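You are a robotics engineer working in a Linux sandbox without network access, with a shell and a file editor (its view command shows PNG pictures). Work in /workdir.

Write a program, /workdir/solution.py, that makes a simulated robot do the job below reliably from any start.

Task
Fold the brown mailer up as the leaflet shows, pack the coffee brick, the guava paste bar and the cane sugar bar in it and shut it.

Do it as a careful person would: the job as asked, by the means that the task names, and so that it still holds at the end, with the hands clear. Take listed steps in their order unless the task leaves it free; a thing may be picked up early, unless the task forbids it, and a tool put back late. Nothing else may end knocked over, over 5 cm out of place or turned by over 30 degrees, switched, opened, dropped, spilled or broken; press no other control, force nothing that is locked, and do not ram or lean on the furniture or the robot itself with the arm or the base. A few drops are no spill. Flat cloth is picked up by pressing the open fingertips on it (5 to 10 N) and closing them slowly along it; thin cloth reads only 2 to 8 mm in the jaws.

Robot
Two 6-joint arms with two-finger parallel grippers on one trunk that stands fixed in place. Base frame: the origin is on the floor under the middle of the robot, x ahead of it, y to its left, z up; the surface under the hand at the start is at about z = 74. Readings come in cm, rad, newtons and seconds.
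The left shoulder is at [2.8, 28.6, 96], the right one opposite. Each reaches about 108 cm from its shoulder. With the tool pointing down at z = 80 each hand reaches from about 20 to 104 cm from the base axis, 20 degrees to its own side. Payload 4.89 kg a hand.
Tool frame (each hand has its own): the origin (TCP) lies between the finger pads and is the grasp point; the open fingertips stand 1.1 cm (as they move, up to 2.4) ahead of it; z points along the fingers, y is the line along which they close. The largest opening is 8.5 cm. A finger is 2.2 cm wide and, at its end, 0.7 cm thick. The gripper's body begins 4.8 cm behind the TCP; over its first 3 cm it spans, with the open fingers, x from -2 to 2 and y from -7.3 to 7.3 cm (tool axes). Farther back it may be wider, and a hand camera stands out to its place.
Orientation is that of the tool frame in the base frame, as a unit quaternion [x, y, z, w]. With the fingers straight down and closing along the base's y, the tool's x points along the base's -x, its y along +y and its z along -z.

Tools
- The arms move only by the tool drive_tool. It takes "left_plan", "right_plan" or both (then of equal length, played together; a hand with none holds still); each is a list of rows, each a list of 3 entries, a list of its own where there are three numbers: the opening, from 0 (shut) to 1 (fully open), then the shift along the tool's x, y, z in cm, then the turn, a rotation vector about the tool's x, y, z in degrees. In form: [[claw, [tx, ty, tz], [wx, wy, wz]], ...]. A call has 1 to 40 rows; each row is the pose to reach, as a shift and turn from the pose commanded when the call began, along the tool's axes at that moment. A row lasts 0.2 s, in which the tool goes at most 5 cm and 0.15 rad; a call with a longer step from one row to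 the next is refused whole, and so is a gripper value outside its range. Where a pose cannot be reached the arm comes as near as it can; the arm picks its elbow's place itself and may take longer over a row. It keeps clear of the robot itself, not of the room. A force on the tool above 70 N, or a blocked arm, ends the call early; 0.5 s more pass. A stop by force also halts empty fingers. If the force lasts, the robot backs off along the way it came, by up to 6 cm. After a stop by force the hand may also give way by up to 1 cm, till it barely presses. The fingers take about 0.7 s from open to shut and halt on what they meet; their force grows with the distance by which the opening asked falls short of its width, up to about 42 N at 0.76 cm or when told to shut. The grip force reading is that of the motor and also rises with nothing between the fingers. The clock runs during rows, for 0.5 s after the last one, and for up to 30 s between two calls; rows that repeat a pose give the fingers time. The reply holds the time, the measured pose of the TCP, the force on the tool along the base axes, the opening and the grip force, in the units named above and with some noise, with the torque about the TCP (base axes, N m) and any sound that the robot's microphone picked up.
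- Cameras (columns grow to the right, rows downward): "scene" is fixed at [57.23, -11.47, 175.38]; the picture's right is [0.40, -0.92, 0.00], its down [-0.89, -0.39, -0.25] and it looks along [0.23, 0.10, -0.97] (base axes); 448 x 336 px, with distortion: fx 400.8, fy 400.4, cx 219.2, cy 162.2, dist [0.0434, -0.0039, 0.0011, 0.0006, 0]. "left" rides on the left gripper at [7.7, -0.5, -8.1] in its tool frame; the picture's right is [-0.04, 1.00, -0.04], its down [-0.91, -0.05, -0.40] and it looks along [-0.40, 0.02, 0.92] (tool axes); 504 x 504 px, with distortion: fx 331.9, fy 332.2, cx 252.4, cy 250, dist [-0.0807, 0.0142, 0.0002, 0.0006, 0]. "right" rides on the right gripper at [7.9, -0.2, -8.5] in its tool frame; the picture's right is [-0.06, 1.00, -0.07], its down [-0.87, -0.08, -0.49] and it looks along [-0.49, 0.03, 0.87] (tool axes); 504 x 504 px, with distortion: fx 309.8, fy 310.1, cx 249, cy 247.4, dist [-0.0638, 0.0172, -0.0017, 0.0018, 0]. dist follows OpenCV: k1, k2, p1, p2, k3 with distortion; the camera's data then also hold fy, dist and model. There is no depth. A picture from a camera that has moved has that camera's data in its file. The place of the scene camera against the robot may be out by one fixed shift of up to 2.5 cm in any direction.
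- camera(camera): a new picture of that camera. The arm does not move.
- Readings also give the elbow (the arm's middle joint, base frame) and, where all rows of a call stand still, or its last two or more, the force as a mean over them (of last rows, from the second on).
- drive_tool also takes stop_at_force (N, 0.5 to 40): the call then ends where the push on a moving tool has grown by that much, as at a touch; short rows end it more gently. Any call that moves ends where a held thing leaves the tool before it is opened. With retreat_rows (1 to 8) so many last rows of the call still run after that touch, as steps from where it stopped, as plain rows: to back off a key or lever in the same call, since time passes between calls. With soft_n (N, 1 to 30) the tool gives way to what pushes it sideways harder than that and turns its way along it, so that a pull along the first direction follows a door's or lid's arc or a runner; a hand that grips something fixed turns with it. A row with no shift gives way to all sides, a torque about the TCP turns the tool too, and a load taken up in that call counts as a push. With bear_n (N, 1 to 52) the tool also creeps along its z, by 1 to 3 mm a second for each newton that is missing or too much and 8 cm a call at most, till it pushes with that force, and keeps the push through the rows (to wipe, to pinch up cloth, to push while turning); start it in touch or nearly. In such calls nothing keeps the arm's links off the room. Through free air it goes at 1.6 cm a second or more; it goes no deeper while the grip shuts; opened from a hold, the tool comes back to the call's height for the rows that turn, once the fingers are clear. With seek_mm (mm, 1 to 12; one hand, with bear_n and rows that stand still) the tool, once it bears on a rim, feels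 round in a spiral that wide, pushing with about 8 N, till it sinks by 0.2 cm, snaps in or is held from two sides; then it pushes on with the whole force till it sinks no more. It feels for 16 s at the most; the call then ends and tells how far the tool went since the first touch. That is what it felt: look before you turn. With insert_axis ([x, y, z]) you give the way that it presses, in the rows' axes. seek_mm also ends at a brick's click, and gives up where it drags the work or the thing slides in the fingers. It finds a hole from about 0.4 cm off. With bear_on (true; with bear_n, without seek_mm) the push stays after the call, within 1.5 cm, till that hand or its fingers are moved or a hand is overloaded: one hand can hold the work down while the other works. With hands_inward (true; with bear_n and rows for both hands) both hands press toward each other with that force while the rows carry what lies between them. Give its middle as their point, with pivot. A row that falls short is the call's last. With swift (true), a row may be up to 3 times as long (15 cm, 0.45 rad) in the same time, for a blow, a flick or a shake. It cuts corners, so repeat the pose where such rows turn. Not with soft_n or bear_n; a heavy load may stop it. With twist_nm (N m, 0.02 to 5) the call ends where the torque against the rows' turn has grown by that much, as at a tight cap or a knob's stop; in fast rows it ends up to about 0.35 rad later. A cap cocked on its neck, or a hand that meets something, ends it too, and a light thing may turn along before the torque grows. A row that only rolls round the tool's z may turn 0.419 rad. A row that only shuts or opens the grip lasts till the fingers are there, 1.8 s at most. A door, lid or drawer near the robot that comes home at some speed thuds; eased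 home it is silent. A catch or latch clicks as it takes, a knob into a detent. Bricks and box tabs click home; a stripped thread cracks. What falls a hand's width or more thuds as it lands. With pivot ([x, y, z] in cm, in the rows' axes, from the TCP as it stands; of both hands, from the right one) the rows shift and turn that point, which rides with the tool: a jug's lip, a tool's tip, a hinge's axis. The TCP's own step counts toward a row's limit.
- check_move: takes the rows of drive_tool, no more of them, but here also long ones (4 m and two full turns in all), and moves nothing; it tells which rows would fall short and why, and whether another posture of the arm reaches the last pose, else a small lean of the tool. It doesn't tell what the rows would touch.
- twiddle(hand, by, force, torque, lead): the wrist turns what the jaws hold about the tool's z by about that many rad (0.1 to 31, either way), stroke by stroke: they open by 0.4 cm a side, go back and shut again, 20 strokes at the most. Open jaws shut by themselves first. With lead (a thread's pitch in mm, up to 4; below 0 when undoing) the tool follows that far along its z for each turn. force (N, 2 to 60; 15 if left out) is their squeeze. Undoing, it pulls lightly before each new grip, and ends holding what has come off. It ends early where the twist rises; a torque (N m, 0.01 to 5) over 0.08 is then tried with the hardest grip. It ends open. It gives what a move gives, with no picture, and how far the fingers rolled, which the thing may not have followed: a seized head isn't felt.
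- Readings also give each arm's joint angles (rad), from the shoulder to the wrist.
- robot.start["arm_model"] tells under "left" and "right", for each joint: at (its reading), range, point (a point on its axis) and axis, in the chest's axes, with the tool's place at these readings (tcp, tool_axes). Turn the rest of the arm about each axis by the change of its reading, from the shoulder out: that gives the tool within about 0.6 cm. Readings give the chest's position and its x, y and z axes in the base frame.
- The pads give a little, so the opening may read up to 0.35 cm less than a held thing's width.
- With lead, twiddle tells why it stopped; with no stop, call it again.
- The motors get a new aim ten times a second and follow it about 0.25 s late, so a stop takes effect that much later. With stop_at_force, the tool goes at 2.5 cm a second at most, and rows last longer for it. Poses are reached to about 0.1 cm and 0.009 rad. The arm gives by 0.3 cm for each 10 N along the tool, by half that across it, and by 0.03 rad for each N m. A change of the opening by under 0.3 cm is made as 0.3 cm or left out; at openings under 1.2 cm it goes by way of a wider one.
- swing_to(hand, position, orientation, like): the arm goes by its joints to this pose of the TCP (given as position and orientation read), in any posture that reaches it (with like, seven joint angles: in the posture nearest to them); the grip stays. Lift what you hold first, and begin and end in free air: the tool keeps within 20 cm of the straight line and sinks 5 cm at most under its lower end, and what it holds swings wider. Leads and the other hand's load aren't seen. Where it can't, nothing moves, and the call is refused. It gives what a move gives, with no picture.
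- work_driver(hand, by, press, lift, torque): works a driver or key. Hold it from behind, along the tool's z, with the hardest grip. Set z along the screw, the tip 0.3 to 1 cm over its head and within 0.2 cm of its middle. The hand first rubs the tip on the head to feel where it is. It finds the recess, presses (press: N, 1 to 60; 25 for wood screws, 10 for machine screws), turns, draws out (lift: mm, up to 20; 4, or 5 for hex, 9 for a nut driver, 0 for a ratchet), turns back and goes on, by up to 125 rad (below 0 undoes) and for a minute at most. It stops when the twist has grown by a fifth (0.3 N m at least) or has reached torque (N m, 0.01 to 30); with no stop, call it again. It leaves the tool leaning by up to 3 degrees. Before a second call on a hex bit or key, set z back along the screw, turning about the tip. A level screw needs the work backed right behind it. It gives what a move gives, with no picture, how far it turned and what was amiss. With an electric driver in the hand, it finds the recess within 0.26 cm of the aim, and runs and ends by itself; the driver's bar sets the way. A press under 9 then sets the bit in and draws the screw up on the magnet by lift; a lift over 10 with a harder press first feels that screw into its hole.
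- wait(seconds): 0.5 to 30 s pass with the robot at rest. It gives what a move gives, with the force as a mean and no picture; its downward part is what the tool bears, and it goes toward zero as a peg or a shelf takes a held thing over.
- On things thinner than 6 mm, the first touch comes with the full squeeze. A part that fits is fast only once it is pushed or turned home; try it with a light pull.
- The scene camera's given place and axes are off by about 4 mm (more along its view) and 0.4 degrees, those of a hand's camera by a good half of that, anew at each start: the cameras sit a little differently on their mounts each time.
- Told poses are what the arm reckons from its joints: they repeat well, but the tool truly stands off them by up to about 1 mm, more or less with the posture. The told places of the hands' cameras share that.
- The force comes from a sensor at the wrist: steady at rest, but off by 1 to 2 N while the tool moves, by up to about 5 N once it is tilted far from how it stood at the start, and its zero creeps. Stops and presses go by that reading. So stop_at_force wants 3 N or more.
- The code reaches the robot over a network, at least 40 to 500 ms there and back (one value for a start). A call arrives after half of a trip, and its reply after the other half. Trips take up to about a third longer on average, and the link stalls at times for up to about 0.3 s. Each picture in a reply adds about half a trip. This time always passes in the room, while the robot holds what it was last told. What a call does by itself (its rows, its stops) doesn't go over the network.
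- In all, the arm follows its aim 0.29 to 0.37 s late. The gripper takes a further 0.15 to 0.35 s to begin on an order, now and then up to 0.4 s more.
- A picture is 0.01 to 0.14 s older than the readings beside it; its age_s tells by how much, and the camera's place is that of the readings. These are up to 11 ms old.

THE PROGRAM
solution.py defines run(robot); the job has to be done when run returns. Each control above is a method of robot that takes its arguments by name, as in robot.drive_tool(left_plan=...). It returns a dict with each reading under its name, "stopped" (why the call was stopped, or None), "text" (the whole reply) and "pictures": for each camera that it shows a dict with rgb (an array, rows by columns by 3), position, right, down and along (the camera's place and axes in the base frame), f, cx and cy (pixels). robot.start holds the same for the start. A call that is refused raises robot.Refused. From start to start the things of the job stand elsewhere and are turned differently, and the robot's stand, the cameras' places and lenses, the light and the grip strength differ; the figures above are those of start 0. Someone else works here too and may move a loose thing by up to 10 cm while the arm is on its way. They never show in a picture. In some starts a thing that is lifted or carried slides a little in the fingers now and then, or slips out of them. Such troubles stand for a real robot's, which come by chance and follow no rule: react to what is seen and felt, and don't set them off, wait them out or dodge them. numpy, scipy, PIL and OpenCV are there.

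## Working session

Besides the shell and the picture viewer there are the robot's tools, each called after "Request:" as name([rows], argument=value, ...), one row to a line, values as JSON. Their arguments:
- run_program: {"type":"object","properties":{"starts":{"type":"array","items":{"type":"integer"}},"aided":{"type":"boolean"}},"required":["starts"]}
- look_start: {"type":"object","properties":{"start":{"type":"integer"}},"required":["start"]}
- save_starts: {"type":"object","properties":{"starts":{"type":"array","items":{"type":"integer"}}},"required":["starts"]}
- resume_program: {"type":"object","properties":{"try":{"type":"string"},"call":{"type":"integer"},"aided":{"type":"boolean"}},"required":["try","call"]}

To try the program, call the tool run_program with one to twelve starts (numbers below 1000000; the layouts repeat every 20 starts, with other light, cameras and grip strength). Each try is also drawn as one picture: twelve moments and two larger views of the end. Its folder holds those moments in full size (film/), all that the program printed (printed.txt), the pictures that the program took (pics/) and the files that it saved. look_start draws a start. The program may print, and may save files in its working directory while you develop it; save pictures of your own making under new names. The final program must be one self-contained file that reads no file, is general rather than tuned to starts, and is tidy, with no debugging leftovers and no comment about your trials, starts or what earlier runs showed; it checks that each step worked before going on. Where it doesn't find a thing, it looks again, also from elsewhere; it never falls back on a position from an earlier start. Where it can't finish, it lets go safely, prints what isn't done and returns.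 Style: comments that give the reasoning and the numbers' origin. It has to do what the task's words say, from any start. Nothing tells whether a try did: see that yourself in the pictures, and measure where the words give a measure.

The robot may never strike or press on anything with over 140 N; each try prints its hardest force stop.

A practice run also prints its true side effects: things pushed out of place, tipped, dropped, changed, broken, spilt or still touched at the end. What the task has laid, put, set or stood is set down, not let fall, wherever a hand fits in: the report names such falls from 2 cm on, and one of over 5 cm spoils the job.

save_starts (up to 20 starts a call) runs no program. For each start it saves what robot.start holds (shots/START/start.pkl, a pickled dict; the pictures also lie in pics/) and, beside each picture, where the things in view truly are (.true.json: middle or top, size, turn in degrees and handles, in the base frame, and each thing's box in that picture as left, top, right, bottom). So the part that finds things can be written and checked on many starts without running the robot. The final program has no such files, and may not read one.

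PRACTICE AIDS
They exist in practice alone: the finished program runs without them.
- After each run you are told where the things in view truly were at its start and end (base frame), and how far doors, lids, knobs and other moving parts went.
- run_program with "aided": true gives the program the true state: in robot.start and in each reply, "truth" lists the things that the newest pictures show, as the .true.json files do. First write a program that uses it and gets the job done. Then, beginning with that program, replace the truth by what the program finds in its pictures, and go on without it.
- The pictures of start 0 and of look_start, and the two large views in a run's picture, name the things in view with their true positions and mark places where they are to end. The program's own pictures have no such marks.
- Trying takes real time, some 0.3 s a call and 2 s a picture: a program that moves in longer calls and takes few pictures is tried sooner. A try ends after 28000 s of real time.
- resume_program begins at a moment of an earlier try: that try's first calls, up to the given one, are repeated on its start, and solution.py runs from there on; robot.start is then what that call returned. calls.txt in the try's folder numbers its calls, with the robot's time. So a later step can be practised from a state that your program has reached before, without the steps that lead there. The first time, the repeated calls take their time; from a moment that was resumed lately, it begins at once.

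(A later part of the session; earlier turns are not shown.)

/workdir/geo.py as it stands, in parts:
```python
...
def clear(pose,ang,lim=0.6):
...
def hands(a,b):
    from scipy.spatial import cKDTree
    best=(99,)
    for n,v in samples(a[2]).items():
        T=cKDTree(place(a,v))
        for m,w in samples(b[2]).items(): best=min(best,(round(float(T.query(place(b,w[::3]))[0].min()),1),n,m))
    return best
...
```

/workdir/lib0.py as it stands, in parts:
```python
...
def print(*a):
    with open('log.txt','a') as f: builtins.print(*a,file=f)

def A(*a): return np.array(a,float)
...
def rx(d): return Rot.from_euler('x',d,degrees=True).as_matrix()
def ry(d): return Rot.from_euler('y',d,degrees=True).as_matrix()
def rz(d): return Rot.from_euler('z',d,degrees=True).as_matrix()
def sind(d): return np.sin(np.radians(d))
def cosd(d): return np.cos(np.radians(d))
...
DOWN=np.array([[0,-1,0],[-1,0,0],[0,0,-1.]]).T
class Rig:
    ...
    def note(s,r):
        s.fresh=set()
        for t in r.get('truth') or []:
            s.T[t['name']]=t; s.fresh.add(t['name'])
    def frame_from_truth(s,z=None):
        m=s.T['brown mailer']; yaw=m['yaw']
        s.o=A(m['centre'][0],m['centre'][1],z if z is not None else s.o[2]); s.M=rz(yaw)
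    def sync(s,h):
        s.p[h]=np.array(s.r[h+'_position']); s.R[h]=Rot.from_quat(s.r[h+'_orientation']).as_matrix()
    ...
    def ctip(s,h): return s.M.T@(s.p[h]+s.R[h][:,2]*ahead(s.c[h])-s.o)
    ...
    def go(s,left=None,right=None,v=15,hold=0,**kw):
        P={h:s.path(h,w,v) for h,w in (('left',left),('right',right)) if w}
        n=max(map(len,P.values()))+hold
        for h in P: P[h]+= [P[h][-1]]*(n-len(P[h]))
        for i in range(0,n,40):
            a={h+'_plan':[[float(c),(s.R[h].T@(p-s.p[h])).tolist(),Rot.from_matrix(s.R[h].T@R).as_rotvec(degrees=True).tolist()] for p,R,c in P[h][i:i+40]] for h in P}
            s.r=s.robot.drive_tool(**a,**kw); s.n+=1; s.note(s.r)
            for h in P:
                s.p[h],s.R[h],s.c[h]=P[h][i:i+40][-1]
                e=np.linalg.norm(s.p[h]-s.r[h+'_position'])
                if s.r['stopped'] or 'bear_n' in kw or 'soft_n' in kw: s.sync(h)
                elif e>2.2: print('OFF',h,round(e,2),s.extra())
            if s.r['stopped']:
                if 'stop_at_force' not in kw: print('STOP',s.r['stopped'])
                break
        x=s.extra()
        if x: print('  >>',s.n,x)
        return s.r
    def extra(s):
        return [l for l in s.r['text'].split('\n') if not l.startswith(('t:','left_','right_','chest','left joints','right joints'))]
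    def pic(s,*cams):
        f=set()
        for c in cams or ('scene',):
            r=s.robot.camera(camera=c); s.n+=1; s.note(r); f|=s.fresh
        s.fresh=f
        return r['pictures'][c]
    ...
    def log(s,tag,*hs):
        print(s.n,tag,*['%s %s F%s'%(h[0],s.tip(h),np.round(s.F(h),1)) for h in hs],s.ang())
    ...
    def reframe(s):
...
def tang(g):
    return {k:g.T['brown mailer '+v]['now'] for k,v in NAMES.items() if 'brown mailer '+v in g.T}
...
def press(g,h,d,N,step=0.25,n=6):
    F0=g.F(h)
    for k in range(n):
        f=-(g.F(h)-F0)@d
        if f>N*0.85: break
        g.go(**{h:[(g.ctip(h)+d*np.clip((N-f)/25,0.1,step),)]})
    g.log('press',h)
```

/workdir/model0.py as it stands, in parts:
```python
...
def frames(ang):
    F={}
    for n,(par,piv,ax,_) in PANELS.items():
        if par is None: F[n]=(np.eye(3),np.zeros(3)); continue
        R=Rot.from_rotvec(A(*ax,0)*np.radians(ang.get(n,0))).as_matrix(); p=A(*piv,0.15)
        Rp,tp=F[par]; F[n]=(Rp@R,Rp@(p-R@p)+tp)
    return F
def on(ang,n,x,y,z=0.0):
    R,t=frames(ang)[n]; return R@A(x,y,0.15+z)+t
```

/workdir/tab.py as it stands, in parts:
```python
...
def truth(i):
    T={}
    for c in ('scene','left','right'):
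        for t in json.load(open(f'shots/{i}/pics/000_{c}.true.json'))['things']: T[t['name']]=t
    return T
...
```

```bash
cd /workdir && cat geo.py e_back.py e_front.py last.sh tab.py vis0.py
```

```text
import numpy as np, cv2, pickle
exec(open('/workdir/lib0.py').read()); exec(open('/workdir/model0.py').read())
from builtins import print
from scipy.spatial import ConvexHull
def parts(claw):
    d=4.27*(1-claw); dz=ahead(claw)-1.1; P={}
    def circ(y,z,r): return [(y+r*np.cos(a),z+r*np.sin(a)) for a in np.arange(8)*np.pi/4]
    th=np.arctan2(3.7,4.4)-np.arctan2(3.7-d,4.4+dz)
    e=(3.06+3.15*np.cos(th)+.41*np.sin(th),-8.35+3.15*np.sin(th)-.41*np.cos(th))
    S={'pad':(1.1,[(y-d,z+dz) for y in(4.27,5.0) for z in(-2.65,1.1)]),
       'fol':(1.35,[(5.0-d,-0.6+dz)]+circ(6.82-d,-4+dz,.55)+circ(5.02-d,-3.35+dz,.55)),
       'spr':(1.95,circ(1.32,-7.75,.6)+circ(5.02-d,-3.35+dz,.6)),
       'cou':(1.2,circ(*e,.7)+circ(6.82-d,-4+dz,.55)),'drv':(1.2,circ(*e,.7)+circ(3.06,-8.35,.7))}
    for s in(1,-1):
        for n,(w,q) in S.items(): P[n+'+-'[s<0]]=np.array([(x,s*y,z) for y,z in q for x in(-w,w)])
    cyl=lambda r,a,b:np.array([(x,y,z) for x,y in circ(0,0,r) for z in(a,b)])
    P['body']=np.vstack([cyl(3.9,-14.2,-9),[(x,y,-6.5) for x in(-3,3) for y in(-3,3)]])
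    P['cam']=np.array([A(7.9,0,-8.3)+ry(-26)@A(x,y,z) for x in(-2.2,2.2) for y in(-2.2,2.2) for z in(-2.6,0)])
    P['brk']=np.array([(x,y,z+k) for x,z in((3,-13.5),(8.5,-11)) for y in(-.8,.8) for k in(-.4,.4)])
    P['wr3']=cyl(4.2,-19,-14.2); P['wr2']=cyl(5,-30,-19)
    return P
_c={}
def samples(claw):
    k=round(claw,2)
    if k not in _c:
        o={}
        for n,v in parts(k).items():
            pts=[]
            for t in ConvexHull(v).simplices:
                a,b,c=v[t]; m=int(max(np.linalg.norm(b-a),np.linalg.norm(c-a),np.linalg.norm(c-b))/(0.35 if n[:3] in('pad','fol') else 0.7))+1
                pts+=[a+(b-a)*i/m+(c-a)*j/m for i in range(m+1) for j in range(m+1-i)]
            pts=np.array(pts); _,i=np.unique(np.round(pts/0.25),axis=0,return_index=True); o[n]=np.vstack([pts[i],v])
        _c[k]=o
    return _c[k]
def place(pose,v):
    t,R,c=pose; return (np.asarray(t,float)-R[:,2]*ahead(c))+v@R.T
def clear(pose,ang,lim=0.6):
    F=frames(ang); out={}
    for gn,v in samples(pose[2]).items():
        W=place(pose,v); out[(gn,'table')]=W[:,2].min()
        for n,(R,t) in F.items():
            L=(W-t)@R; poly=np.array(PANELS[n][3],float); e=np.roll(poly,-1,0)-poly; nr=np.c_[e[:,1],-e[:,0]]; nr/=np.linalg.norm(nr,axis=1)[:,None]
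            d=(L[:,:2]@nr.T-(poly*nr).sum(1)).max(1); h=abs(L[:,2]-.15)-.15
            D=np.hypot(np.maximum(d,0),np.maximum(h,0)).min()
            ins=d<0
            if D<0.2 and ins.any():
                z=L[ins,2]-.15; pen=min(z.max()+.15,.15-z.min())
                if pen>0: D=-min(pen,-d[h<0.2].min() if (h<0.2).any() else pen)
            out[(gn,n)]=D
    return ' '.join('%s/%s:%.2f'%(*k,v) for k,v in sorted(out.items(),key=lambda x:x[1]) if v<lim)
def hands(a,b):
    from scipy.spatial import cKDTree
    best=(99,)
    for n,v in samples(a[2]).items():
        T=cKDTree(place(a,v))
        for m,w in samples(b[2]).items(): best=min(best,(round(float(T.query(place(b,w[::3]))[0].min()),1),n,m))
    return best
def draw(scenes,fn='/workdir/v/a.png',S=9,W=420,H=340):
    rows=[]
    for V in (np.array([[1,0,0],[0,0,-1],[0,1,0.]]),np.array([[0,1,0],[0,0,-1],[-1,0,0.]]),np.array([[1,0,0],[0,-1,0],[0,0,-1.]])):
        row=[]
        for ang,poses in scenes:
            im=np.full((H,W,3),255,np.uint8); O=[]
            for n,(R,t) in frames(ang).items(): O.append((np.array([R@A(x,y,z)+t for x,y in PANELS[n][3] for z in(0,.3)]),(120,170,210)))
            for k,p in enumerate(poses):
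                for n,v in parts(p[2]).items(): O.append((place(p,v),[(200,160,120),(140,200,140)][k]))
            for v,c in sorted(O,key=lambda o:-(o[0]@V[2]).mean()):
                h=cv2.convexHull((v@V[:2].T*S+(W/2,H-20 if V[1,2] else H/2)).astype(np.int32)); o=im.copy(); cv2.fillPoly(o,[h],c); im=cv2.addWeighted(im,.4,o,.6,0); cv2.polylines(im,[h],True,(40,40,40))
            row.append(im)
        rows.append(np.hstack(row))
    cv2.imwrite(fn,np.vstack(rows))
AM=pickle.load(open('/workdir/shots/0/start.pkl','rb'))['arm_model']
def fk(h,q):
    m=AM[h]; R=np.eye(3); t=A(0,0,96); ax=[];pt=[]
    for i in range(7):
        a=np.array(m['axis'][i]); p=np.array(m['point'][i]); ax.append(R@a); pt.append(R@p+t)
        Ri=cv2.Rodrigues(a*(q[i]-m['at'][i]))[0]; t=R@(p-Ri@p)+t; R=R@Ri
    return R@m['tcp']+t,R@np.array(m['tool_axes']).T,np.array(ax),np.array(pt)
def ik(h,p,R,q):
    q=np.array(q,float); lo,hi=np.array(AM[h]['range']).T
    for _ in range(60):
        p0,R0,ax,pt=fk(h,q); e=np.r_[(p-p0)/30,cv2.Rodrigues(R@R0.T)[0].ravel()]
        if np.linalg.norm(e)<1e-3: break
        J=np.c_[np.cross(ax,p0-pt)/30,ax].T; d=J.T@np.linalg.solve(J@J.T+1e-3*np.eye(6),e)
        q=np.clip(q+d*min(1,.25/abs(d).max()),lo,hi)
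    return q,np.linalg.norm(e)*30,pt
def reach(h,pose,o,yaw):
    M=rz(yaw); t,R,c=pose; R=M@R; p=A(*o)+M@np.asarray(t,float)-R[:,2]*ahead(c)
    q,e,pt=ik(h,p,R,AM[h]['at']); return np.round(np.degrees(q[[0,1,3,4,5,6]])),round(e,1),pt[4].round(0)
def press(g,h,d,N,step=0.25,n=10):
    F0=g.F(h)
    for k in range(n):
        f=-(g.F(h)-F0)@d
        if f>N*0.88: break
        g.go(**{h:[(g.ctip(h)+d*np.clip((N-f)/30,0.1,step),)]})
    g.log('press',h)
def run(robot):
    g=Rig(robot); g.frame_from_truth(g.T['brown mailer']['foot_top_z'][0]); g.reframe()
    RL=rz(45)@ry(-53)@rz(-20)@DOWN
    g.go(left=[((-5,-1.5,15),RL,0),((0,-1.5,1.2),)],right=[((8,29.3,22),DOWN,0.7),((0,29.3,15),)],v=22)
    g.pic('right','left','scene')
    g.go(right=[((0,28.9,0.5),),((0,28.8,0.03),)])
    press(g,'left',A(0,0,-1),35,0.8)
    press(g,'right',A(0,-1,0),14,0.4)
    r=g.ctip('right')[1]-1.1-21.63+.4
    g.go(right=[((0,21.23+1.1+r*cosd(a),r*sind(a)+.5*(a/50)),) for a in range(5,51,5)],v=4); g.log('prefold','right')
    g.go(right=[((0,29,5.5),),((0,29,0.5),)]); g.log('rel','right'); g.reframe()
    tp=tang(g)['tuck']
    def wp(a):
        e=on(dict(back=a,lid=min(10,a),tuck=tp+2),'tuck',0,27.45,-.15); c=on(dict(back=a,lid=min(10,a),tuck=tp+2),'tuck',0,25.2,-.15)
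        return ((0,max(e[1],c[1])+1.1-0.4,min(c[2],e[2]-1.6 if a<60 else 99)),)
    for a0,a1 in((0,10),(10,30),(30,60),(60,90)):
        g.go(right=[wp(a) for a in range(a0,a1+1,5)],v=8); g.log('back%d'%a1,'right')
    g.pic('right','scene')
    for a1 in(90,105,112,116,120,124):
        g.go(right=[wp(a) for a in np.linspace(70,a1,8)],v=12); g.log('back%d'%a1,'right','left')
        g.go(right=[wp(a) for a in np.linspace(a1,a1-45,5)],v=20); g.log('rel')
        if tang(g)['back']>84: break
    g.go(right=[((20,15,28),None,0),((20,-14,20),ry(35)@DOWN)],left=[((0,-1.5,2),),((2,1.5,1.2),ry(-40)@DOWN)],v=22)
    g.reframe()
    press(g,'left',A(0,0,-1),35,0.8)
    g.pic('right','scene')
    g.go(right=[((2,-13.2,2),),((2,-13.0,0.44),)]); g.log('at','right')
    press(g,'right',A(0,1,0),15,0.4)
    r=-g.ctip('right')[1]-1.1-5.15+.4
    g.go(right=[((2,-4.75-1.1-r*cosd(a),.44+r*sind(a)+.5*(a/50)),) for a in range(5,56,5)],v=4); g.log('prefold','right')
    g.go(right=[((2,-13,6.5),),((2,-13,1.8),)]); g.log('rel','right'); g.reframe()
    def wp(a):
        e=on(dict(front=a),'front',0,-11.68,-.15); c=on(dict(front=a),'front',0,-9.8,-.15)
        return ((2,min(e[1],c[1])-1.1,0.4+min(c[2],e[2]-1.6)),)
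    a0=25
    for a1 in(90,108,112,116,120,124):
        g.go(right=[wp(a) for a in np.linspace(a0,a1,10)],v=12); g.log('front%d'%a1,'right','left')
        a0=a1-40
        g.go(right=[wp(a) for a in np.linspace(a1,a0,3)],v=20); g.log('rel')
        if tang(g)['front']>85: break
    g.go(right=[((25,-10,15),)]); g.pic('right','scene'); g.wait(5); g.log('end')
def run(robot):
    g=Rig(robot); g.frame_from_truth(g.T['brown mailer']['foot_top_z'][0]); g.reframe()
    RL=rz(-35)@ry(-45)@DOWN
    g.go(left=[((-5,4,15),RL,0),((0,4,0.8),)],right=[((8,-14,22),DOWN,0.7),((0,-13.2,6),)],v=22)
    g.pic('right','left')
    g.go(right=[((0,-13.2,0.5),),((0,-12.9,0.0),)])
    press(g,'left',A(0,0,-1),35,1.0)
    press(g,'right',A(0,1,0),14,0.5)
    r=-g.ctip('right')[1]-1.1-5.15+.4
    g.go(right=[((0,-4.75-1.1-r*cosd(a),r*sind(a)+.2*(a/50)),) for a in range(5,46,5)],v=4); g.log('prefold','right')
    g.go(right=[((0,-13.3,5.5),),((0,-13.3,0.3),)]); g.log('rel','right'); g.reframe()
    def wp(a):
        e=on(dict(front=a),'front',0,-11.68,-.15); c=on(dict(front=a),'front',0,-10.2,-.15)
        return ((0,min(e[1],c[1])-1.1+(.2 if a<50 else 0),min(c[2],e[2]-1.3) if a<90 else c[2]),)
    a0=15
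    for a1,dw in((60,0),(90,0),(90,20),(120,0),(150,0),(172,0),(172,10)):
        g.go(right=[wp(a) for a in np.linspace(a0,a1,12)],v=12); g.log('front%d'%a1,'right')
        g.wait(1); g.log('  w','right')
        if dw: g.wait(dw); g.wait(1); g.log('  dwell','right')
        a0=a1*0.3
        g.go(right=[wp(a) for a in np.linspace(a1,a0,12)],v=20); g.log('  rel')
        g.wait(1); g.log('  w','right')
        if dw:
            g.wait(5); g.log('  w5'); g.wait(20); g.log('  w25')
#!/bin/bash
date; for d in $(ls -d /workdir/runs/*/ | tail -${1:-1}); do echo $d; cat $(find $d -name log.txt); done
import json,glob,numpy as np
def truth(i):
    T={}
    for c in ('scene','left','right'):
        for t in json.load(open(f'shots/{i}/pics/000_{c}.true.json'))['things']: T[t['name']]=t
    return T
if __name__=='__main__':
    names=set()
    for i in range(20):
        T=truth(i); names|=set(T)
        m=T['brown mailer']
        print(i,m['centre'],m['size'],m['yaw'],m['foot_top_z'],T['brown mailer inside']['size'],'|',*[ (T[n]['centre'][:2],T[n]['size'],T[n]['yaw']) if n in T else None for n in ('coffee brick','guava paste bar','cane sugar bar')])
    print(sorted(names))
    for i in (4,):
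        for n,t in truth(i).items(): 
            t.pop('box',0); print(t)
import pickle,cv2,numpy as np
from tab import truth
def project(c,P):
    d=np.asarray(P,float)-c['position']; z=d@c['along']; x=d@c['right']/z; y=d@c['down']/z
    k1,k2,p1,p2,k3=c['dist']; r=x*x+y*y; s=1+k1*r+k2*r*r+k3*r**3
    return np.stack([c['cx']+c['f']*(x*s+2*p1*x*y+p2*(r+2*x*x)),c['cy']+c['fy']*(y*s+p1*(r+2*y*y)+2*p2*x*y)],-1)
def start(i): return pickle.load(open(f'shots/{i}/start.pkl','rb'))
if __name__=='__main__':
    out=[]
    for i in range(20):
        c=start(i)['pictures']['scene']; z=truth(i)['brown mailer']['foot_top_z'][0]
        X,Y=np.meshgrid(np.arange(125,25,-1/3),np.arange(65,-65,-1/3),indexing='ij')
        uv=project(c,np.stack([X,Y,X*0+z],-1)).astype(np.float32)
        im=cv2.remap(c['rgb'],uv[...,0],uv[...,1],cv2.INTER_LINEAR)[...,::-1].copy()
        for x in (40,60,80,100): cv2.line(im,(0,(125-x)*3),(15,(125-x)*3),(255,255,255)); cv2.putText(im,str(x),(16,(125-x)*3),0,0.35,(255,255,255))
        cv2.putText(im,str(i),(350,25),0,0.8,(0,255,255),2)
        out.append(im)
    cv2.imwrite('v/a.png',np.vstack([np.hstack(out[r*5:r*5+5]) for r in range(4)]))
import json
def load(p):
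    c=json.load(open(p.replace('.png','.json')))
    c={k:(np.array(v) if isinstance(v,list) else v) for k,v in c.items()}
    c['rgb']=cv2.imread(p)[...,::-1].copy(); return c
```

View /workdir/start0/pics/000_scene.png

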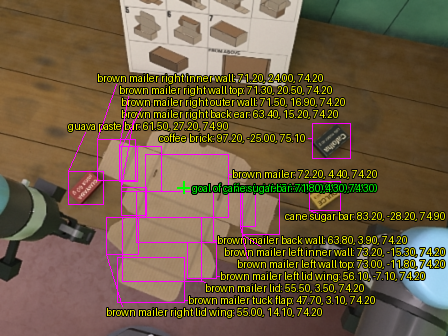

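```bash
cd /workdir && ls runs runs/*/ v pics | head -100; python3 -c "
from tab import truth
for n,t in truth(17).items():
    t.pop('box',0); print(t)
"
```

```text
pics:

runs:
002_start1
003_start0
004_start14
005_start14
006_start14
007_start17
007_start2
009_start17
010_start17
010_start22

runs/002_start1/:
pics

runs/003_start0/:
calls.txt
film
film.png
pics
printed.txt
solution.py

runs/004_start14/:
calls.txt
film
film.png
pics
printed.txt
solution.py

runs/005_start14/:
calls.txt
film
film.png
log.txt
pics
printed.txt
solution.py

runs/006_start14/:
calls.txt
film
film.png
log.txt
pics
printed.txt
solution.py

runs/007_start17/:
calls.txt
film
film.png
log.txt
pics
printed.txt
solution.py

runs/007_start2/:
calls.txt
film
film.png
log.txt
pics
printed.txt
solution.py

runs/009_start17/:
calls.txt
film
film.png
log.txt
pics
printed.txt
solution.py

runs/010_start17/:
calls.txt
film
film.png
log.txt
pics
printed.txt
solution.py

runs/010_start22/:
calls.txt
film
film.png
log.txt
pics
printed.txt
solution.py

v:
a.png
b.png
scenes0.png
{'name': 'brown mailer', 'centre': [58.0, -13.9, 74.6], 'size': [18.6, 10.3, 0.3], 'yaw': -82.0, 'tilt': 0, 'foot_top_z': [74.4, 74.7]}
{'name': 'coffee brick', 'centre': [76.7, -34.4, 75.5], 'size': [8.6, 5.3, 2.1], 'yaw': -75.0, 'tilt': 0, 'foot_top_z': [74.4, 76.5]}
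{'name': 'brown mailer inside', 'top': [58.4, -13.8, 74.7], 'size': [14.2, 7.6], 'yaw': -82.0}
{'name': 'guava paste bar', 'centre': [59.0, 16.0, 75.3], 'size': [7.3, 4.2, 1.7], 'yaw': 51.0, 'tilt': 0, 'foot_top_z': [74.4, 76.1]}
{'name': 'cane sugar bar', 'centre': [74.2, -43.4, 75.3], 'size': [6.9, 4.2, 1.8], 'yaw': 9.0, 'tilt': 0, 'foot_top_z': [74.4, 76.2]}
{'name': 'brown mailer right inner wall', 'centre': [60.9, -33.3, 74.6], 'handles': [[61.2, -35.7, 74.6]], 'moves': 'turns', 'axis': [-0.99, -0.15, 0.0], 'pivot': [60.4, -30.2, 74.6], 'now': -0.0, 'shut_open': [90.0, 0.0]}
{'name': 'brown mailer right wall top', 'centre': [60.4, -29.9, 74.6], 'moves': 'turns', 'axis': [-0.99, -0.15, 0.0], 'pivot': [60.3, -29.5, 74.6], 'now': -0.0, 'shut_open': [90.0, 0.0]}
{'name': 'brown mailer left inner wall', 'centre': [55.1, 5.6, 74.6], 'handles': [[54.8, 8.0, 74.6]], 'moves': 'turns', 'axis': [0.99, 0.15, 0.0], 'pivot': [55.6, 2.5, 74.6], 'now': -0.0, 'shut_open': [90.0, 0.0]}
{'name': 'brown mailer left wall top', 'centre': [55.7, 2.2, 74.6], 'moves': 'turns', 'axis': [0.99, 0.15, 0.0], 'pivot': [55.7, 1.8, 74.6], 'now': -0.0, 'shut_open': [90.0, 0.0]}
{'name': 'brown mailer right outer wall', 'centre': [59.9, -26.3, 74.6], 'moves': 'turns', 'axis': [-0.99, -0.15, 0.0], 'pivot': [59.4, -23.1, 74.6], 'now': -0.0, 'shut_open': [90.0, 0.0]}
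{'name': 'brown mailer right front ear', 'centre': [51.5, -26.2, 74.6], 'handles': [[52.1, -27.8, 74.6]], 'moves': 'turns', 'axis': [-0.99, -0.15, 0.0], 'pivot': [50.9, -24.0, 74.6], 'now': -0.0, 'shut_open': [90.0, 0.0]}
{'name': 'brown mailer left outer wall', 'centre': [56.2, -1.4, 74.6], 'moves': 'turns', 'axis': [0.99, 0.15, 0.0], 'pivot': [56.7, -4.6, 74.6], 'now': -0.0, 'shut_open': [90.0, 0.0]}
{'name': 'brown mailer left back ear', 'centre': [64.5, -1.5, 74.6], 'handles': [[63.9, 0.1, 74.6]], 'moves': 'turns', 'axis': [0.99, 0.15, 0.0], 'pivot': [65.1, -3.7, 74.6], 'now': 0.0, 'shut_open': [90.0, 0.0]}
{'name': 'brown mailer left front ear', 'centre': [48.2, -3.9, 74.6], 'handles': [[48.3, -2.2, 74.6]], 'moves': 'turns', 'axis': [0.99, 0.15, 0.0], 'pivot': [48.3, -6.2, 74.6], 'now': -0.0, 'shut_open': [90.0, 0.0]}
{'name': 'brown mailer right back ear', 'centre': [67.8, -23.8, 74.6], 'handles': [[67.7, -25.5, 74.6]], 'moves': 'turns', 'axis': [-0.99, -0.15, 0.0], 'pivot': [67.7, -21.5, 74.6], 'now': 0.0, 'shut_open': [90.0, 0.0]}
{'name': 'brown mailer left lid wing', 'centre': [72.9, -1.0, 74.6], 'handles': [[73.5, 1.6, 74.6]], 'moves': 'turns', 'axis': [0.99, 0.15, 0.0], 'pivot': [73.1, -3.3, 74.6], 'now': 0.0, 'shut_open': [90.0, 0.0]}
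```

```bash
cd /workdir && cat > s1.py <<'EOF'
UP=A(0,0,1)
def hs(s): return ('right','left') if s>0 else ('left','right')
def edge_fold(g,h,chain,panel,ye,sg,a0,a1,x=0,v=12):
    def wp(a):
        e=on(chain(a),panel,0,ye,-.15); c=on(chain(a),panel,0,ye-sg*1.6,-.15)
        return ((x,sg*(max(sg*e[1],sg*c[1])+1.1-(.25 if a<50 else 0)),max(0.05,min(c[2],e[2]-1.3)) if a<90 else c[2]),)
    g.go(**{h:[wp(a) for a in np.linspace(a0,a1,int(abs(a1-a0)/7)+2)]},v=v)
def lift(g,h,yc,sg,N=14,top=45):
    press(g,h,A(0,-sg,0),N,0.5)
    r=sg*(g.ctip(h)[1]-yc)-1.1+.4
    g.go(**{h:[((0,yc+sg*(0.7+r*cosd(a)),r*sind(a)+.3*(a/50)),) for a in range(5,top+1,5)]},v=4); g.log('prefold',h)
def front(g):
    RL=rz(-35)@ry(-45)@DOWN
    g.go(left=[((-5,4,15),RL,0),((0,4,0.8),)],right=[((8,-14,22),DOWN,0.7),((0,-13.2,6),)],v=22)
    g.pic('right','left')
    g.go(right=[((0,-13.2,0.5),),((0,-12.9,0.0),)])
    press(g,'left',-UP,35,1.0)
    lift(g,'right',-5.15,-1)
    g.go(right=[((0,-13.3,5.5),),((0,-13.3,0.3),)]); g.log('rel','right'); g.reframe()
    ch=lambda a:dict(front=a)
    edge_fold(g,'right',ch,'front',-11.68,-1,15,137); g.log('front','right')
    edge_fold(g,'right',ch,'front',-11.68,-1,137,62,v=20); g.log('rel')
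def back(g):
    g.go(right=[((3,-10,12),),((14,0,14),),((12,20,12),),((0,28.9,5),),((0,28.9,0.5),),((0,28.7,0.03),)],v=22)
    g.pic('right','scene')
    lift(g,'right',21.63,1,top=50)
    g.go(right=[((0,29,5.5),),((0,29,0.5),)]); g.log('rel','right'); g.reframe()
    g.go(left=[((0,4,2),),((-12,2,6),),((-17.5,0,4),ry(-30)@rz(-90)@DOWN,0.7),((-17.5,0,0.6),)],v=22)
    press(g,'left',-UP,40,1.0)
    tp=tang(g)['tuck']
    ch=lambda a:dict(back=a,lid=min(10,a),tuck=tp+2)
    edge_fold(g,'right',ch,'tuck',27.45,1,0,60); g.log('back60','right')
    edge_fold(g,'right',ch,'tuck',27.45,1,60,136); g.log('back','right')
    edge_fold(g,'right',ch,'tuck',27.45,1,136,65,v=20); g.log('rel')
    g.go(right=[((5,14,28),),((20,0,28),)],left=[((-17.5,0,12),),((-20,0,20),DOWN)],v=22); g.pic('scene'); g.reframe(); g.log('walls')
def hold(g,s):
    w,h=hs(s)
    R=ry(-12*s)@DOWN
    g.go(**{h:[((-3*s,0,10),R,0.4),((-3*s,0,1.0),)]},v=20)
    press(g,h,-UP,35,1.0)
def ears(g,s):
    w,h=hs(s); t='R' if s>0 else 'L'
    R=ry(15*s)@DOWN
    for e,sg in(('fear',-1),('bear',1)):
        T=tang(g)
        def wp(a,dz=0):
            Fr=frames({**T,e+t:a})[e+t]; n=-Fr[0][:,2]
            c=on({**T,e+t:a},e+t,s*12.6,sg*8.6,-.15)
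            return (c+n*(abs(n[0])*0.7+abs(n[1])*1.1)+dz*UP,R,0)
        g.go(**{w:[wp(-15,7),wp(-15)]},v=20)
        g.go(**{w:[wp(a) for a in range(0,91,10)]},v=12); g.log(e+'90',w)
        g.go(**{w:[wp(a) for a in range(100,151,10)]},v=12); g.log(e+'150',w)
        g.go(**{w:[wp(a) for a in range(140,69,-10)]+[wp(70,7)]},v=20); g.log('rel',w); g.reframe()
def leave(g):
    g.go(**{h:[(g.ctip(h)*A(1,1,0)+A(0,0,max(12,g.ctip(h)[2])),),((20*s,0,18),DOWN)] for h,s in(('left',-1),('right',1))},v=22)
def side(g,s):
    w,h=hs(s); t='R' if s>0 else 'L'
    R=rz(90*s)@DOWN
    g.go(**{w:[((24.5*s,0,10),R,0.55),((24.5*s,0,0.5),),((24.1*s,0,0.0),)]},v=20)
    g.pic(w)
    press(g,w,A(-s,0,0),9,0.4)
    r=s*g.ctip(w)[0]-16.2-1.1+.25
    for a0,a1 in((5,30),(35,60),(65,90)):
        g.go(**{w:[((s*(16.2+.85+r*cosd(a)),0,r*sind(a)+.2*min(1,a/50)-max(0,a-60)/30),) for a in range(a0,a1+1,5)]},v=4); g.log('lift%d'%a1,w)
    g.go(**{w:[((24*s,0,6),)]}); g.log('rel',w)
def begin(robot):
    g=Rig(robot); 
    if 'brown mailer' not in g.T or len(tang(g))<16: g.pic('scene')
    g.frame_from_truth(g.T['brown mailer']['foot_top_z'][0]); g.reframe(); return g
EOF
cat > e1.py <<'EOF'
def run(robot):
    g=begin(robot)
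    front(g); back(g)
    hold(g,1); ears(g,1); leave(g); g.pic('scene'); g.log('earsR')
    hold(g,-1); ears(g,-1); side(g,-1)
EOF
cat lib0.py model0.py s1.py e1.py > solution.py
python3 - <<'EOF'
from geo import *
ang=dict(front=75,back=75,lid=7,tuck=20,fearR=82,bearR=82,fearL=82,bearL=82)
print(clear(((-3,0,0.5),ry(-12)@DOWN,0.4),ang,1.0))
print(hands(((-3,0,0.5),ry(-12)@DOWN,0.4),((5,-3,4),ry(15)@DOWN,0)))
EOF
```

```text
pad+/base:-0.31 pad+/table:-0.01 cou+/fearL:0.48 cou+/bearL:0.53 pad-/base:0.56 fol+/fearL:0.75 fol+/bearL:0.75 pad-/table:0.86
(1.1, 'cou-', 'cou+')
```

Request:
run_program(starts=[17], aided=true)

```text
start 17: the program ran to its end; ended at 133 s after 67 calls; force stops 1, the hardest at 114 N; side effects: gift box is still touched; picture: runs/011_start17/film.png
truly, at the start (base frame, cm): brown mailer middle [58.0, -13.9, 74.6], turned -82.0 degrees; coffee brick middle [76.7, -34.4, 75.5], turned -75.0 degrees; brown mailer inside top [58.4, -13.8, 74.7], turned -82.0 degrees; guava paste bar middle [59.0, 16.0, 75.3], turned 51.0 degrees; cane sugar bar middle [74.2, -43.4, 75.3], turned 9.0 degrees; brown mailer right inner wall middle [60.9, -33.3, 74.6], turned to -0.0 degrees (shut 90.0, open 0.0); brown mailer right wall top middle [60.4, -29.9, 74.6], turned to -0.0 degrees (shut 90.0, open 0.0); brown mailer left inner wall middle [55.1, 5.6, 74.6], turned to -0.0 degrees (shut 90.0, open 0.0); brown mailer left wall top middle [55.7, 2.2, 74.6], turned to -0.0 degrees (shut 90.0, open 0.0); brown mailer right outer wall middle [59.9, -26.3, 74.6], turned to -0.0 degrees (shut 90.0, open 0.0); brown mailer right front ear middle [51.5, -26.2, 74.6], turned to -0.0 degrees (shut 90.0, open 0.0); brown mailer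 left outer wall middle [56.2, -1.4, 74.6], turned to -0.0 degrees (shut 90.0, open 0.0); brown mailer left back ear middle [64.5, -1.5, 74.6], turned to 0.0 degrees (shut 90.0, open 0.0); brown mailer left front ear middle [48.2, -3.9, 74.6], turned to -0.0 degrees (shut 90.0, open 0.0); brown mailer right back ear middle [67.8, -23.8, 74.6], turned to 0.0 degrees (shut 90.0, open 0.0); brown mailer left lid wing middle [72.9, -1.0, 74.6], turned to 0.0 degrees (shut 90.0, open 0.0)
truly, at the end (base frame, cm): brown mailer middle [58.4, -14.2, 74.6], turned -80.0 degrees; coffee brick middle [76.7, -34.4, 75.5], turned -75.0 degrees; brown mailer inside top [58.8, -14.1, 74.7], turned -80.0 degrees; guava paste bar middle [59.0, 16.0, 75.3], turned 51.0 degrees; cane sugar bar middle [74.2, -43.4, 75.3], turned 9.0 degrees; brown mailer left inner wall middle [55.2, 4.3, 76.8], turned to 43.2 degrees (shut 90.0, open 0.0); brown mailer front wall middle [51.0, -15.5, 76.8], turned to 43.0 degrees (shut 90.0, open 0.0); brown mailer right outer wall middle [60.6, -26.6, 74.6], turned to 0.0 degrees (shut 90.0, open 0.0); brown mailer back wall middle [66.7, -12.7, 74.6], turned to 0.0 degrees (shut 90.0, open 0.0); brown mailer right front ear middle [53.0, -26.6, 76.6], turned to -1.4 degrees (shut 90.0, open 0.0); brown mailer right back ear middle [68.5, -23.8, 74.6], turned to 0.0 degrees (shut 90.0, open 0.0); brown mailer left wall top middle [55.6, 1.8, 74.6], turned to 2.0 degrees (shut 90.0, open 0.0); brown mailer right wall top middle [61.2, -30.1, 74.6], turned to -0.0 degrees (shut 90.0, open 0.0); brown mailer left outer wall middle [56.2, -1.8, 74.6], turned to 0.0 degrees (shut 90.0, open 0.0); brown mailer right inner wall middle [61.8, -33.6, 74.6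], turned to -0.0 degrees (shut 90.0, open 0.0); brown mailer left front ear middle [49.1, -4.4, 76.6], turned to -1.4 degrees (shut 90.0, open 0.0)
truly, parts that move: brown mailer right inner wall turns from 90 (shut) to 0 (open) degrees: -0 at the start, -0 to -0 on the way, -0 at the end; brown mailer right wall top turns from 90 (shut) to 0 (open) degrees: -0 at the start, -0 to -0 on the way, -0 at the end; brown mailer left inner wall turns from 90 (shut) to 0 (open) degrees: -0 at the start, -0 to 89.8 on the way, 43.2 at the end; brown mailer left wall top turns from 90 (shut) to 0 (open) degrees: -0 at the start, -0.5 to 14.5 on the way, 2 at the end; brown mailer right outer wall turns from 90 (shut) to 0 (open) degrees: -0 at the start, -0 to 0.1 on the way, 0 at the end; brown mailer right front ear turns from 90 (shut) to 0 (open) degrees: -0 at the start, -1.5 to -0 on the way, -1.4 at the end; brown mailer left outer wall turns from 90 (shut) to 0 (open) degrees: -0 at the start, -0 to 0.4 on the way, 0 at the end; brown mailer left back ear turns from 90 (shut) to 0 (open) degrees: 0 at the start, -0.1 to 0.2 on the way, 0 at the end
```

```bash
cd /workdir && ./last.sh
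```

```text
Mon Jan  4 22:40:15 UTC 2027
/workdir/runs/011_start17/
7 press l 0.01 4.05 0.64 F -5.8 -10.1 34.2 M[0.  0.  0.2] y-82 t0
10 press r -0.06 -12.42 0.05 F -0.0 -12.6 4.8 M[-0.1  0.3  0.2] y-82 t0
11 prefold r -0.03 -10.49 4.69 F 1.4 -7.5 2.7 front=45.4 M[-0.   0.4  0.2] y-82 t0
12 rel r -0.01 -13.35 0.39 F 0.3 0.5 0.7 front=18
13 front r -0.07 -2.89 3.79 F -0.5 -2.9 3.3 front=134.6 M[ 0.1 -0.   0.2] y-82 t0
14 rel front=69.2 fearR=-0.8 fearL=-0.8
18 press r -0.00 28.50 0.25 F 0.2 12.0 0.0 
19 prefold r -0.03 26.07 4.80 F 0.2 0.3 -0.2 M[ 0.1 -0.2  0.2] y-82 t0
20 rel r -0.10 28.93 0.54 F 0.1 0.3 0.5 
23 press l -17.36 0.07 0.58 F 2.5 -6.2 41.7 M[0.  0.  0.2] y-82 t0
24 back60 r -0.03 14.85 19.14 F 0.1 0.3 0.0 
25 back r 0.00 -10.25 12.65 F 0.7 0.6 -0.2 
26 rel 
STOP stopped in row 3 (left hand): the held thing left the tool; the commanded pose is now the measured one
  >> 27 ['stopped in row 3 (left hand): the held thing left the tool; the commanded pose is now the measured one']
28 walls 
33 press l -2.65 0.06 -0.39 F 2.1 -5.7 31.8 M[0.8 0.1 0.2] y-82 t0
STOP stopped in row 10 (right hand): the force on the tool passed its limit at 114 N (the readings are from after the stop); the commanded pose is now the measured one
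  >> 34 ['stops so far: 1, the hardest at 114 N', 'stopped in row 10 (right hand): the force on the tool passed its limit at 114 N (the readings are from after the stop); the commanded pose is now the measured one']
  >> 35 ['stops so far: 1, the hardest at 114 N']
35 fear90 r 9.84 -3.03 4.62 F 0.9 0.3 -0.7 front=53.3 fearR=-1.5 M[0.6 0.3 0.2] y-80 t0
  >> 36 ['stops so far: 1, the hardest at 114 N']
36 fear150 r 6.57 -3.53 4.42 F 0.9 0.5 -0.9 
  >> 37 ['stops so far: 1, the hardest at 114 N']
37 rel r 11.30 -3.63 11.45 F 1.2 0.6 -0.8 
  >> 38 ['stops so far: 1, the hardest at 114 N']
  >> 39 ['stops so far: 1, the hardest at 114 N']
39 bear90 r 9.79 8.62 3.75 F 1.2 0.3 -0.7 M[0.  0.  0.2] y-80 t0
  >> 40 ['stops so far: 1, the hardest at 114 N']
40 bear150 r 6.13 8.56 2.40 F 0.9 0.6 -0.6 
  >> 41 ['stops so far: 1, the hardest at 114 N']
41 rel r 10.93 8.60 10.29 F 0.9 0.5 -0.8 
STOP stopped in row 3 (left hand): the held thing left the tool; the commanded pose is now the measured one
  >> 42 ['stops so far: 1, the hardest at 114 N', 'stopped in row 3 (left hand): the held thing left the tool; the commanded pose is now the measured one']
43 earsR M[-0.  -0.1  0.2] y-80 t0
  >> 44 ['stops so far: 1, the hardest at 114 N']
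  >> 45 ['stops so far: 1, the hardest at 114 N']
  >> 46 ['stops so far: 1, the hardest at 114 N']
  >> 47 ['stops so far: 1, the hardest at 114 N']
47 press r 2.99 0.19 -0.34 F 5.8 -2.7 38.5 M[-1.1 -0.   0.2] y-80 t0
  >> 48 ['stops so far: 1, the hardest at 114 N']
  >> 49 ['stops so far: 1, the hardest at 114 N']
49 fear90 l -9.89 -4.34 5.12 F 0.2 -0.5 0.1 front=42.8 fearL=-1.5 M[-0.9 -0.1  0.2] y-80 t0
  >> 50 ['stops so far: 1, the hardest at 114 N']
50 fear150 l -6.57 -4.80 4.76 F -0.2 -0.5 0.0 
  >> 51 ['stops so far: 1, the hardest at 114 N']
51 rel l -11.29 -4.77 11.82 F 0.3 0.0 -0.1 M[-0.8 -0.2  0.2] y-80 t0
  >> 52 ['stops so far: 1, the hardest at 114 N']
  >> 53 ['stops so far: 1, the hardest at 114 N']
53 bear90 l -9.94 8.55 3.81 F -0.3 -0.6 0.1 M[0.  0.  0.2] y-80 t0
  >> 54 ['stops so far: 1, the hardest at 114 N']
54 bear150 l -6.20 8.63 2.45 F 0.1 -0.7 0.0 
  >> 55 ['stops so far: 1, the hardest at 114 N']
55 rel l -11.08 8.59 10.35 F -0.1 -0.9 -1.0 
  >> 56 ['stops so far: 1, the hardest at 114 N']
  >> 58 ['stops so far: 1, the hardest at 114 N']
  >> 59 ['stops so far: 1, the hardest at 114 N']
  >> 60 ['stops so far: 1, the hardest at 114 N']
  >> 61 ['stops so far: 1, the hardest at 114 N']
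  >> 62 ['stops so far: 1, the hardest at 114 N']
  >> 63 ['stops so far: 1, the hardest at 114 N']
63 press l -23.25 0.02 0.12 F -8.1 0.1 1.4 M[ 0.6 -0.   0.2] y-80 t0
  >> 64 ['stops so far: 1, the hardest at 114 N']
64 lift30 l -22.44 0.03 3.22 F -6.2 0.2 1.2 topL=13.5 innerL=13.5 M[ 0.7 -0.   0.2] y-80 t0
  >> 65 ['stops so far: 1, the hardest at 114 N']
65 lift60 l -20.16 0.06 5.64 F -4.7 -1.5 4.6 topL=14.5 innerL=43.8
  >> 66 ['stops so far: 1, the hardest at 114 N']
66 lift90 l -16.91 0.11 6.29 F -1.8 -3.0 23.2 topL=-0.1 innerL=89.8
STOP stopped in row 3 (left hand): the held thing left the tool; the commanded pose is now the measured one
  >> 67 ['stops so far: 1, the hardest at 114 N', 'stopped in row 3 (left hand): the held thing left the tool; the commanded pose is now the measured one']
67 rel l -23.96 -0.02 6.06 F 0.3 -0.6 -0.3 topL=2 innerL=43.2
```

```bash
cd /workdir && python3 - <<'EOF'
s=open('lib0.py').read()
a=s.index("        for i in range(0,n,40):"); b=s.index("        x=s.extra()")
s=s[:a]+'''        i=0
        while i<n:
            a={h+'_plan':[[float(c),(s.R[h].T@(p-s.p[h])).tolist(),Rot.from_matrix(s.R[h].T@R).as_rotvec(degrees=True).tolist()] for p,R,c in P[h][i:i+40]] for h in P}
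            s.r=s.robot.drive_tool(**a,**kw); s.n+=1; s.note(s.r); st=s.r['stopped']
            for h in P:
                s.p[h],s.R[h],s.c[h]=P[h][i:i+40][-1]
                e=np.linalg.norm(s.p[h]-s.r[h+'_position'])
                if st or 'bear_n' in kw or 'soft_n' in kw: s.sync(h)
                elif e>2.2: print('OFF',h,round(e,2),s.extra())
            if st and 'left the tool' in st:
                print('resume',st[:32]); k=int(st.split()[3])
                d=[sum(np.linalg.norm(P[h][j][0]-s.p[h])+30*Rot.from_matrix(s.R[h].T@P[h][j][1]).magnitude() for h in P) for j in range(i,min(n,i+k))]
                i+=int(np.argmin(d)); continue
            if st:
                if 'stop_at_force' not in kw or 'limit' in st: print('STOP',st); raise RuntimeError(st)
                break
            i+=40
'''+s[b:]
s=s.replace("('t:','left_',","('stops so far','stopped in','t:','left_',")
open('lib0.py','w').write(s)
s=open('s1.py').read()
s=s.replace('''    press(g,h,A(0,-sg,0),N,0.5)
''','''    press(g,h,-UP,4,0.15)
    press(g,h,A(0,-sg,0),N,0.5)
''')
s=s.replace("((0,-12.9,0.0),)","((0,-13.1,0.2),)").replace("((0,28.7,0.03),)","((0,28.9,0.2),)")
s=s.replace('''    R=ry(15*s)@DOWN
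    for e,sg in(('fear',-1),('bear',1)):
        T=tang(g)
''','''    for e,sg in(('fear',-1),('bear',1)):
        T=tang(g); L=rx(-sg*(90-T['front' if sg<0 else 'back'])); R=L@ry(20*s)@DOWN
''').replace("return (c+n*(abs(n[0])*0.7+abs(n[1])*1.1)+dz*UP,R,0)","m=L.T@n\n            return (c+n*(abs(m[0])*0.7+abs(m[1])*1.1)+dz*L@UP,R,0)")
open('s1.py','w').write(s)
EOF
python3 - <<'EOF'
from geo import *
UP=A(0,0,1);s=1;t='R'
T=dict(front=72,back=75,lid=7,tuck=20)
for e,sg in(('fear',-1),('bear',1)):
  for lean,tl in((1,20),(0,20),(-1,20),(0,35),(-1,35)):
    L=rx(-sg*(90-T['front' if sg<0 else 'back'])); R=rx(-sg*15*lean)@ry(tl*s)@DOWN
    print(e,lean,tl)
    for a in(-15,40,90,120,150):
        Fr=frames({**T,e+t:a})[e+t]; n=-Fr[0][:,2]
        c=on({**T,e+t:a},e+t,s*12.6,sg*8.6,-.15); m=L.T@n
        print('  ',a,clear((c+n*(abs(m[0])*0.7+abs(m[1])*1.1),R,0),{**T,e+t:max(a,0)},0.2))
EOF
```

```text
fear 1 20
   -15 
   40 pad+/fearR:0.00
   90 pad+/fearR:0.01
   120 pad+/fearR:0.02
   150 pad+/fearR:0.02 fol+/fearR:0.17
fear 0 20
   -15 fol+/fearR:0.02
   40 pad+/fearR:-0.01 fol+/fearR:0.06
   90 pad+/fearR:0.01
   120 pad+/fearR:0.08
   150 pad+/fearR:0.12
fear -1 20
   -15 fol+/fearR:-1.05 pad+/fearR:-0.41 fol-/fearR:-0.24 pad-/fearR:-0.15
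   40 fol+/fearR:-0.17 pad+/fearR:-0.16
   90 pad+/fearR:0.01
   120 pad+/fearR:0.17
   150 
fear 0 35
   -15 fol+/fearR:0.07
   40 pad+/fearR:0.01
   90 pad+/fearR:0.10
   120 pad+/fearR:0.18
   150 
fear -1 35
   -15 fol+/fearR:-0.63 pad+/fearR:-0.14 pad-/fearR:0.11
   40 pad+/fearR:0.03
   90 pad+/fearR:0.10
   120 
   150 
bear 1 20
   -15 body/wingR:-0.34
   40 drv+/wingR:-1.12 cou+/wingR:-1.08 body/wingR:-0.88 fol+/wingR:-0.66 spr+/wingR:-0.12 pad+/bearR:0.01
   90 body/wingR:-1.20 pad+/bearR:0.01
   120 body/wingR:-1.21 pad+/bearR:0.01
   150 body/wingR:-2.01 body/lid:-1.27 pad+/bearR:0.01 spr+/wingR:0.04 body/tuck:0.06 fol+/bearR:0.08 spr+/lid:0.11 spr-/wingR:0.15
bear 0 20
   -15 body/wingR:-1.45 drv+/wingR:-1.06 cou+/wingR:-0.96 spr+/wingR:-0.49 fol+/wingR:-0.47 fol+/bearR:0.12
   40 body/wingR:-0.35 pad+/bearR:-0.01 fol+/bearR:0.11
   90 pad+/bearR:0.01
   120 pad+/bearR:0.06
   150 pad+/bearR:0.10
bear -1 20
   -15 body/wingR:-1.30 cou+/wingR:-1.12 fol+/wingR:-0.81 fol+/bearR:-0.73 spr+/wingR:-0.58 pad+/bearR:-0.22 fol-/bearR:-0.18 pad-/bearR:0.05
   40 fol+/bearR:-0.12 pad+/bearR:-0.12
   90 pad+/bearR:0.01
   120 pad+/bearR:0.15
   150 
bear 0 35
   -15 drv+/wingR:-1.00 cou+/wingR:-1.00 fol+/wingR:0.18
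   40 pad+/bearR:0.01
   90 pad+/bearR:0.10
   120 pad+/bearR:0.16
   150 pad+/bearR:0.18
bear -1 35
   -15 cou+/wingR:-0.57 fol+/bearR:-0.37 pad+/bearR:0.01 pad-/bearR:0.12 fol+/wingR:0.19
   40 pad+/bearR:0.02
   90 pad+/bearR:0.10
   120 
   150 
```

```bash
cd /workdir && python3 - <<'EOF'
s=open('s1.py').read()
a=s.index("def ears"); b=s.index("def leave")
s=s[:a]+'''def ears(g,s):
    w,h=hs(s); t='R' if s>0 else 'L'
    for e,sg in(('fear',-1),('bear',1)):
        T=tang(g); L=rx(-sg*(90-T['front' if sg<0 else 'back']))
        def wp(a,d=(0,0,0)):
            Fr=frames({**T,e+t:a})[e+t]; n=-Fr[0][:,2]; m=L.T@n
            c=on({**T,e+t:a},e+t,s*12.6,sg*8.6,-.15)
            return (c+n*(abs(m[0])*0.55+abs(m[1])*1.1)+d,ry(s*np.interp(a,(50,110),(52,30)))@DOWN,0)
        g.go(**{w:[wp(-15,(5*s,0,6)),wp(-15,(3*s,0,1))]},v=20)
        g.go(**{w:[wp(-15)]+[wp(a) for a in range(0,91,10)]},v=8); g.log(e+'90',w)
        g.go(**{w:[wp(a) for a in range(100,151,10)]},v=12); g.log(e+'150',w)
        g.go(**{w:[wp(a) for a in range(140,69,-10)]+[wp(70,(4*s,0,4))]},v=20); g.log('rel',w); g.reframe()
'''+s[b:]
open('s1.py','w').write(s)
EOF
cat > e1.py <<'EOF'
def run(robot):
    g=begin(robot)
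    back(g)
    hold(g,1); ears(g,1); leave(g); g.pic('scene'); g.log('earsR')
    hold(g,-1); ears(g,-1); side(g,-1)
EOF
cat lib0.py model0.py s1.py e1.py > solution.py; head -20 runs/011_start17/calls.txt | cut -c1-150
```

```text
1 0.1 s camera
2 3.3 s drive_tool
3 3.5 s camera
4 3.8 s camera
5 5.3 s drive_tool
6 6.4 s drive_tool
7 7.5 s drive_tool
8 8.6 s drive_tool
9 9.6 s drive_tool
10 10.6 s drive_tool
11 13.2 s drive_tool
12 14.9 s drive_tool
13 19.5 s drive_tool
14 22.9 s drive_tool
15 27.4 s drive_tool
16 27.6 s camera
17 27.9 s camera
18 29.1 s drive_tool
19 32.8 s drive_tool
20 34.3 s drive_tool
```

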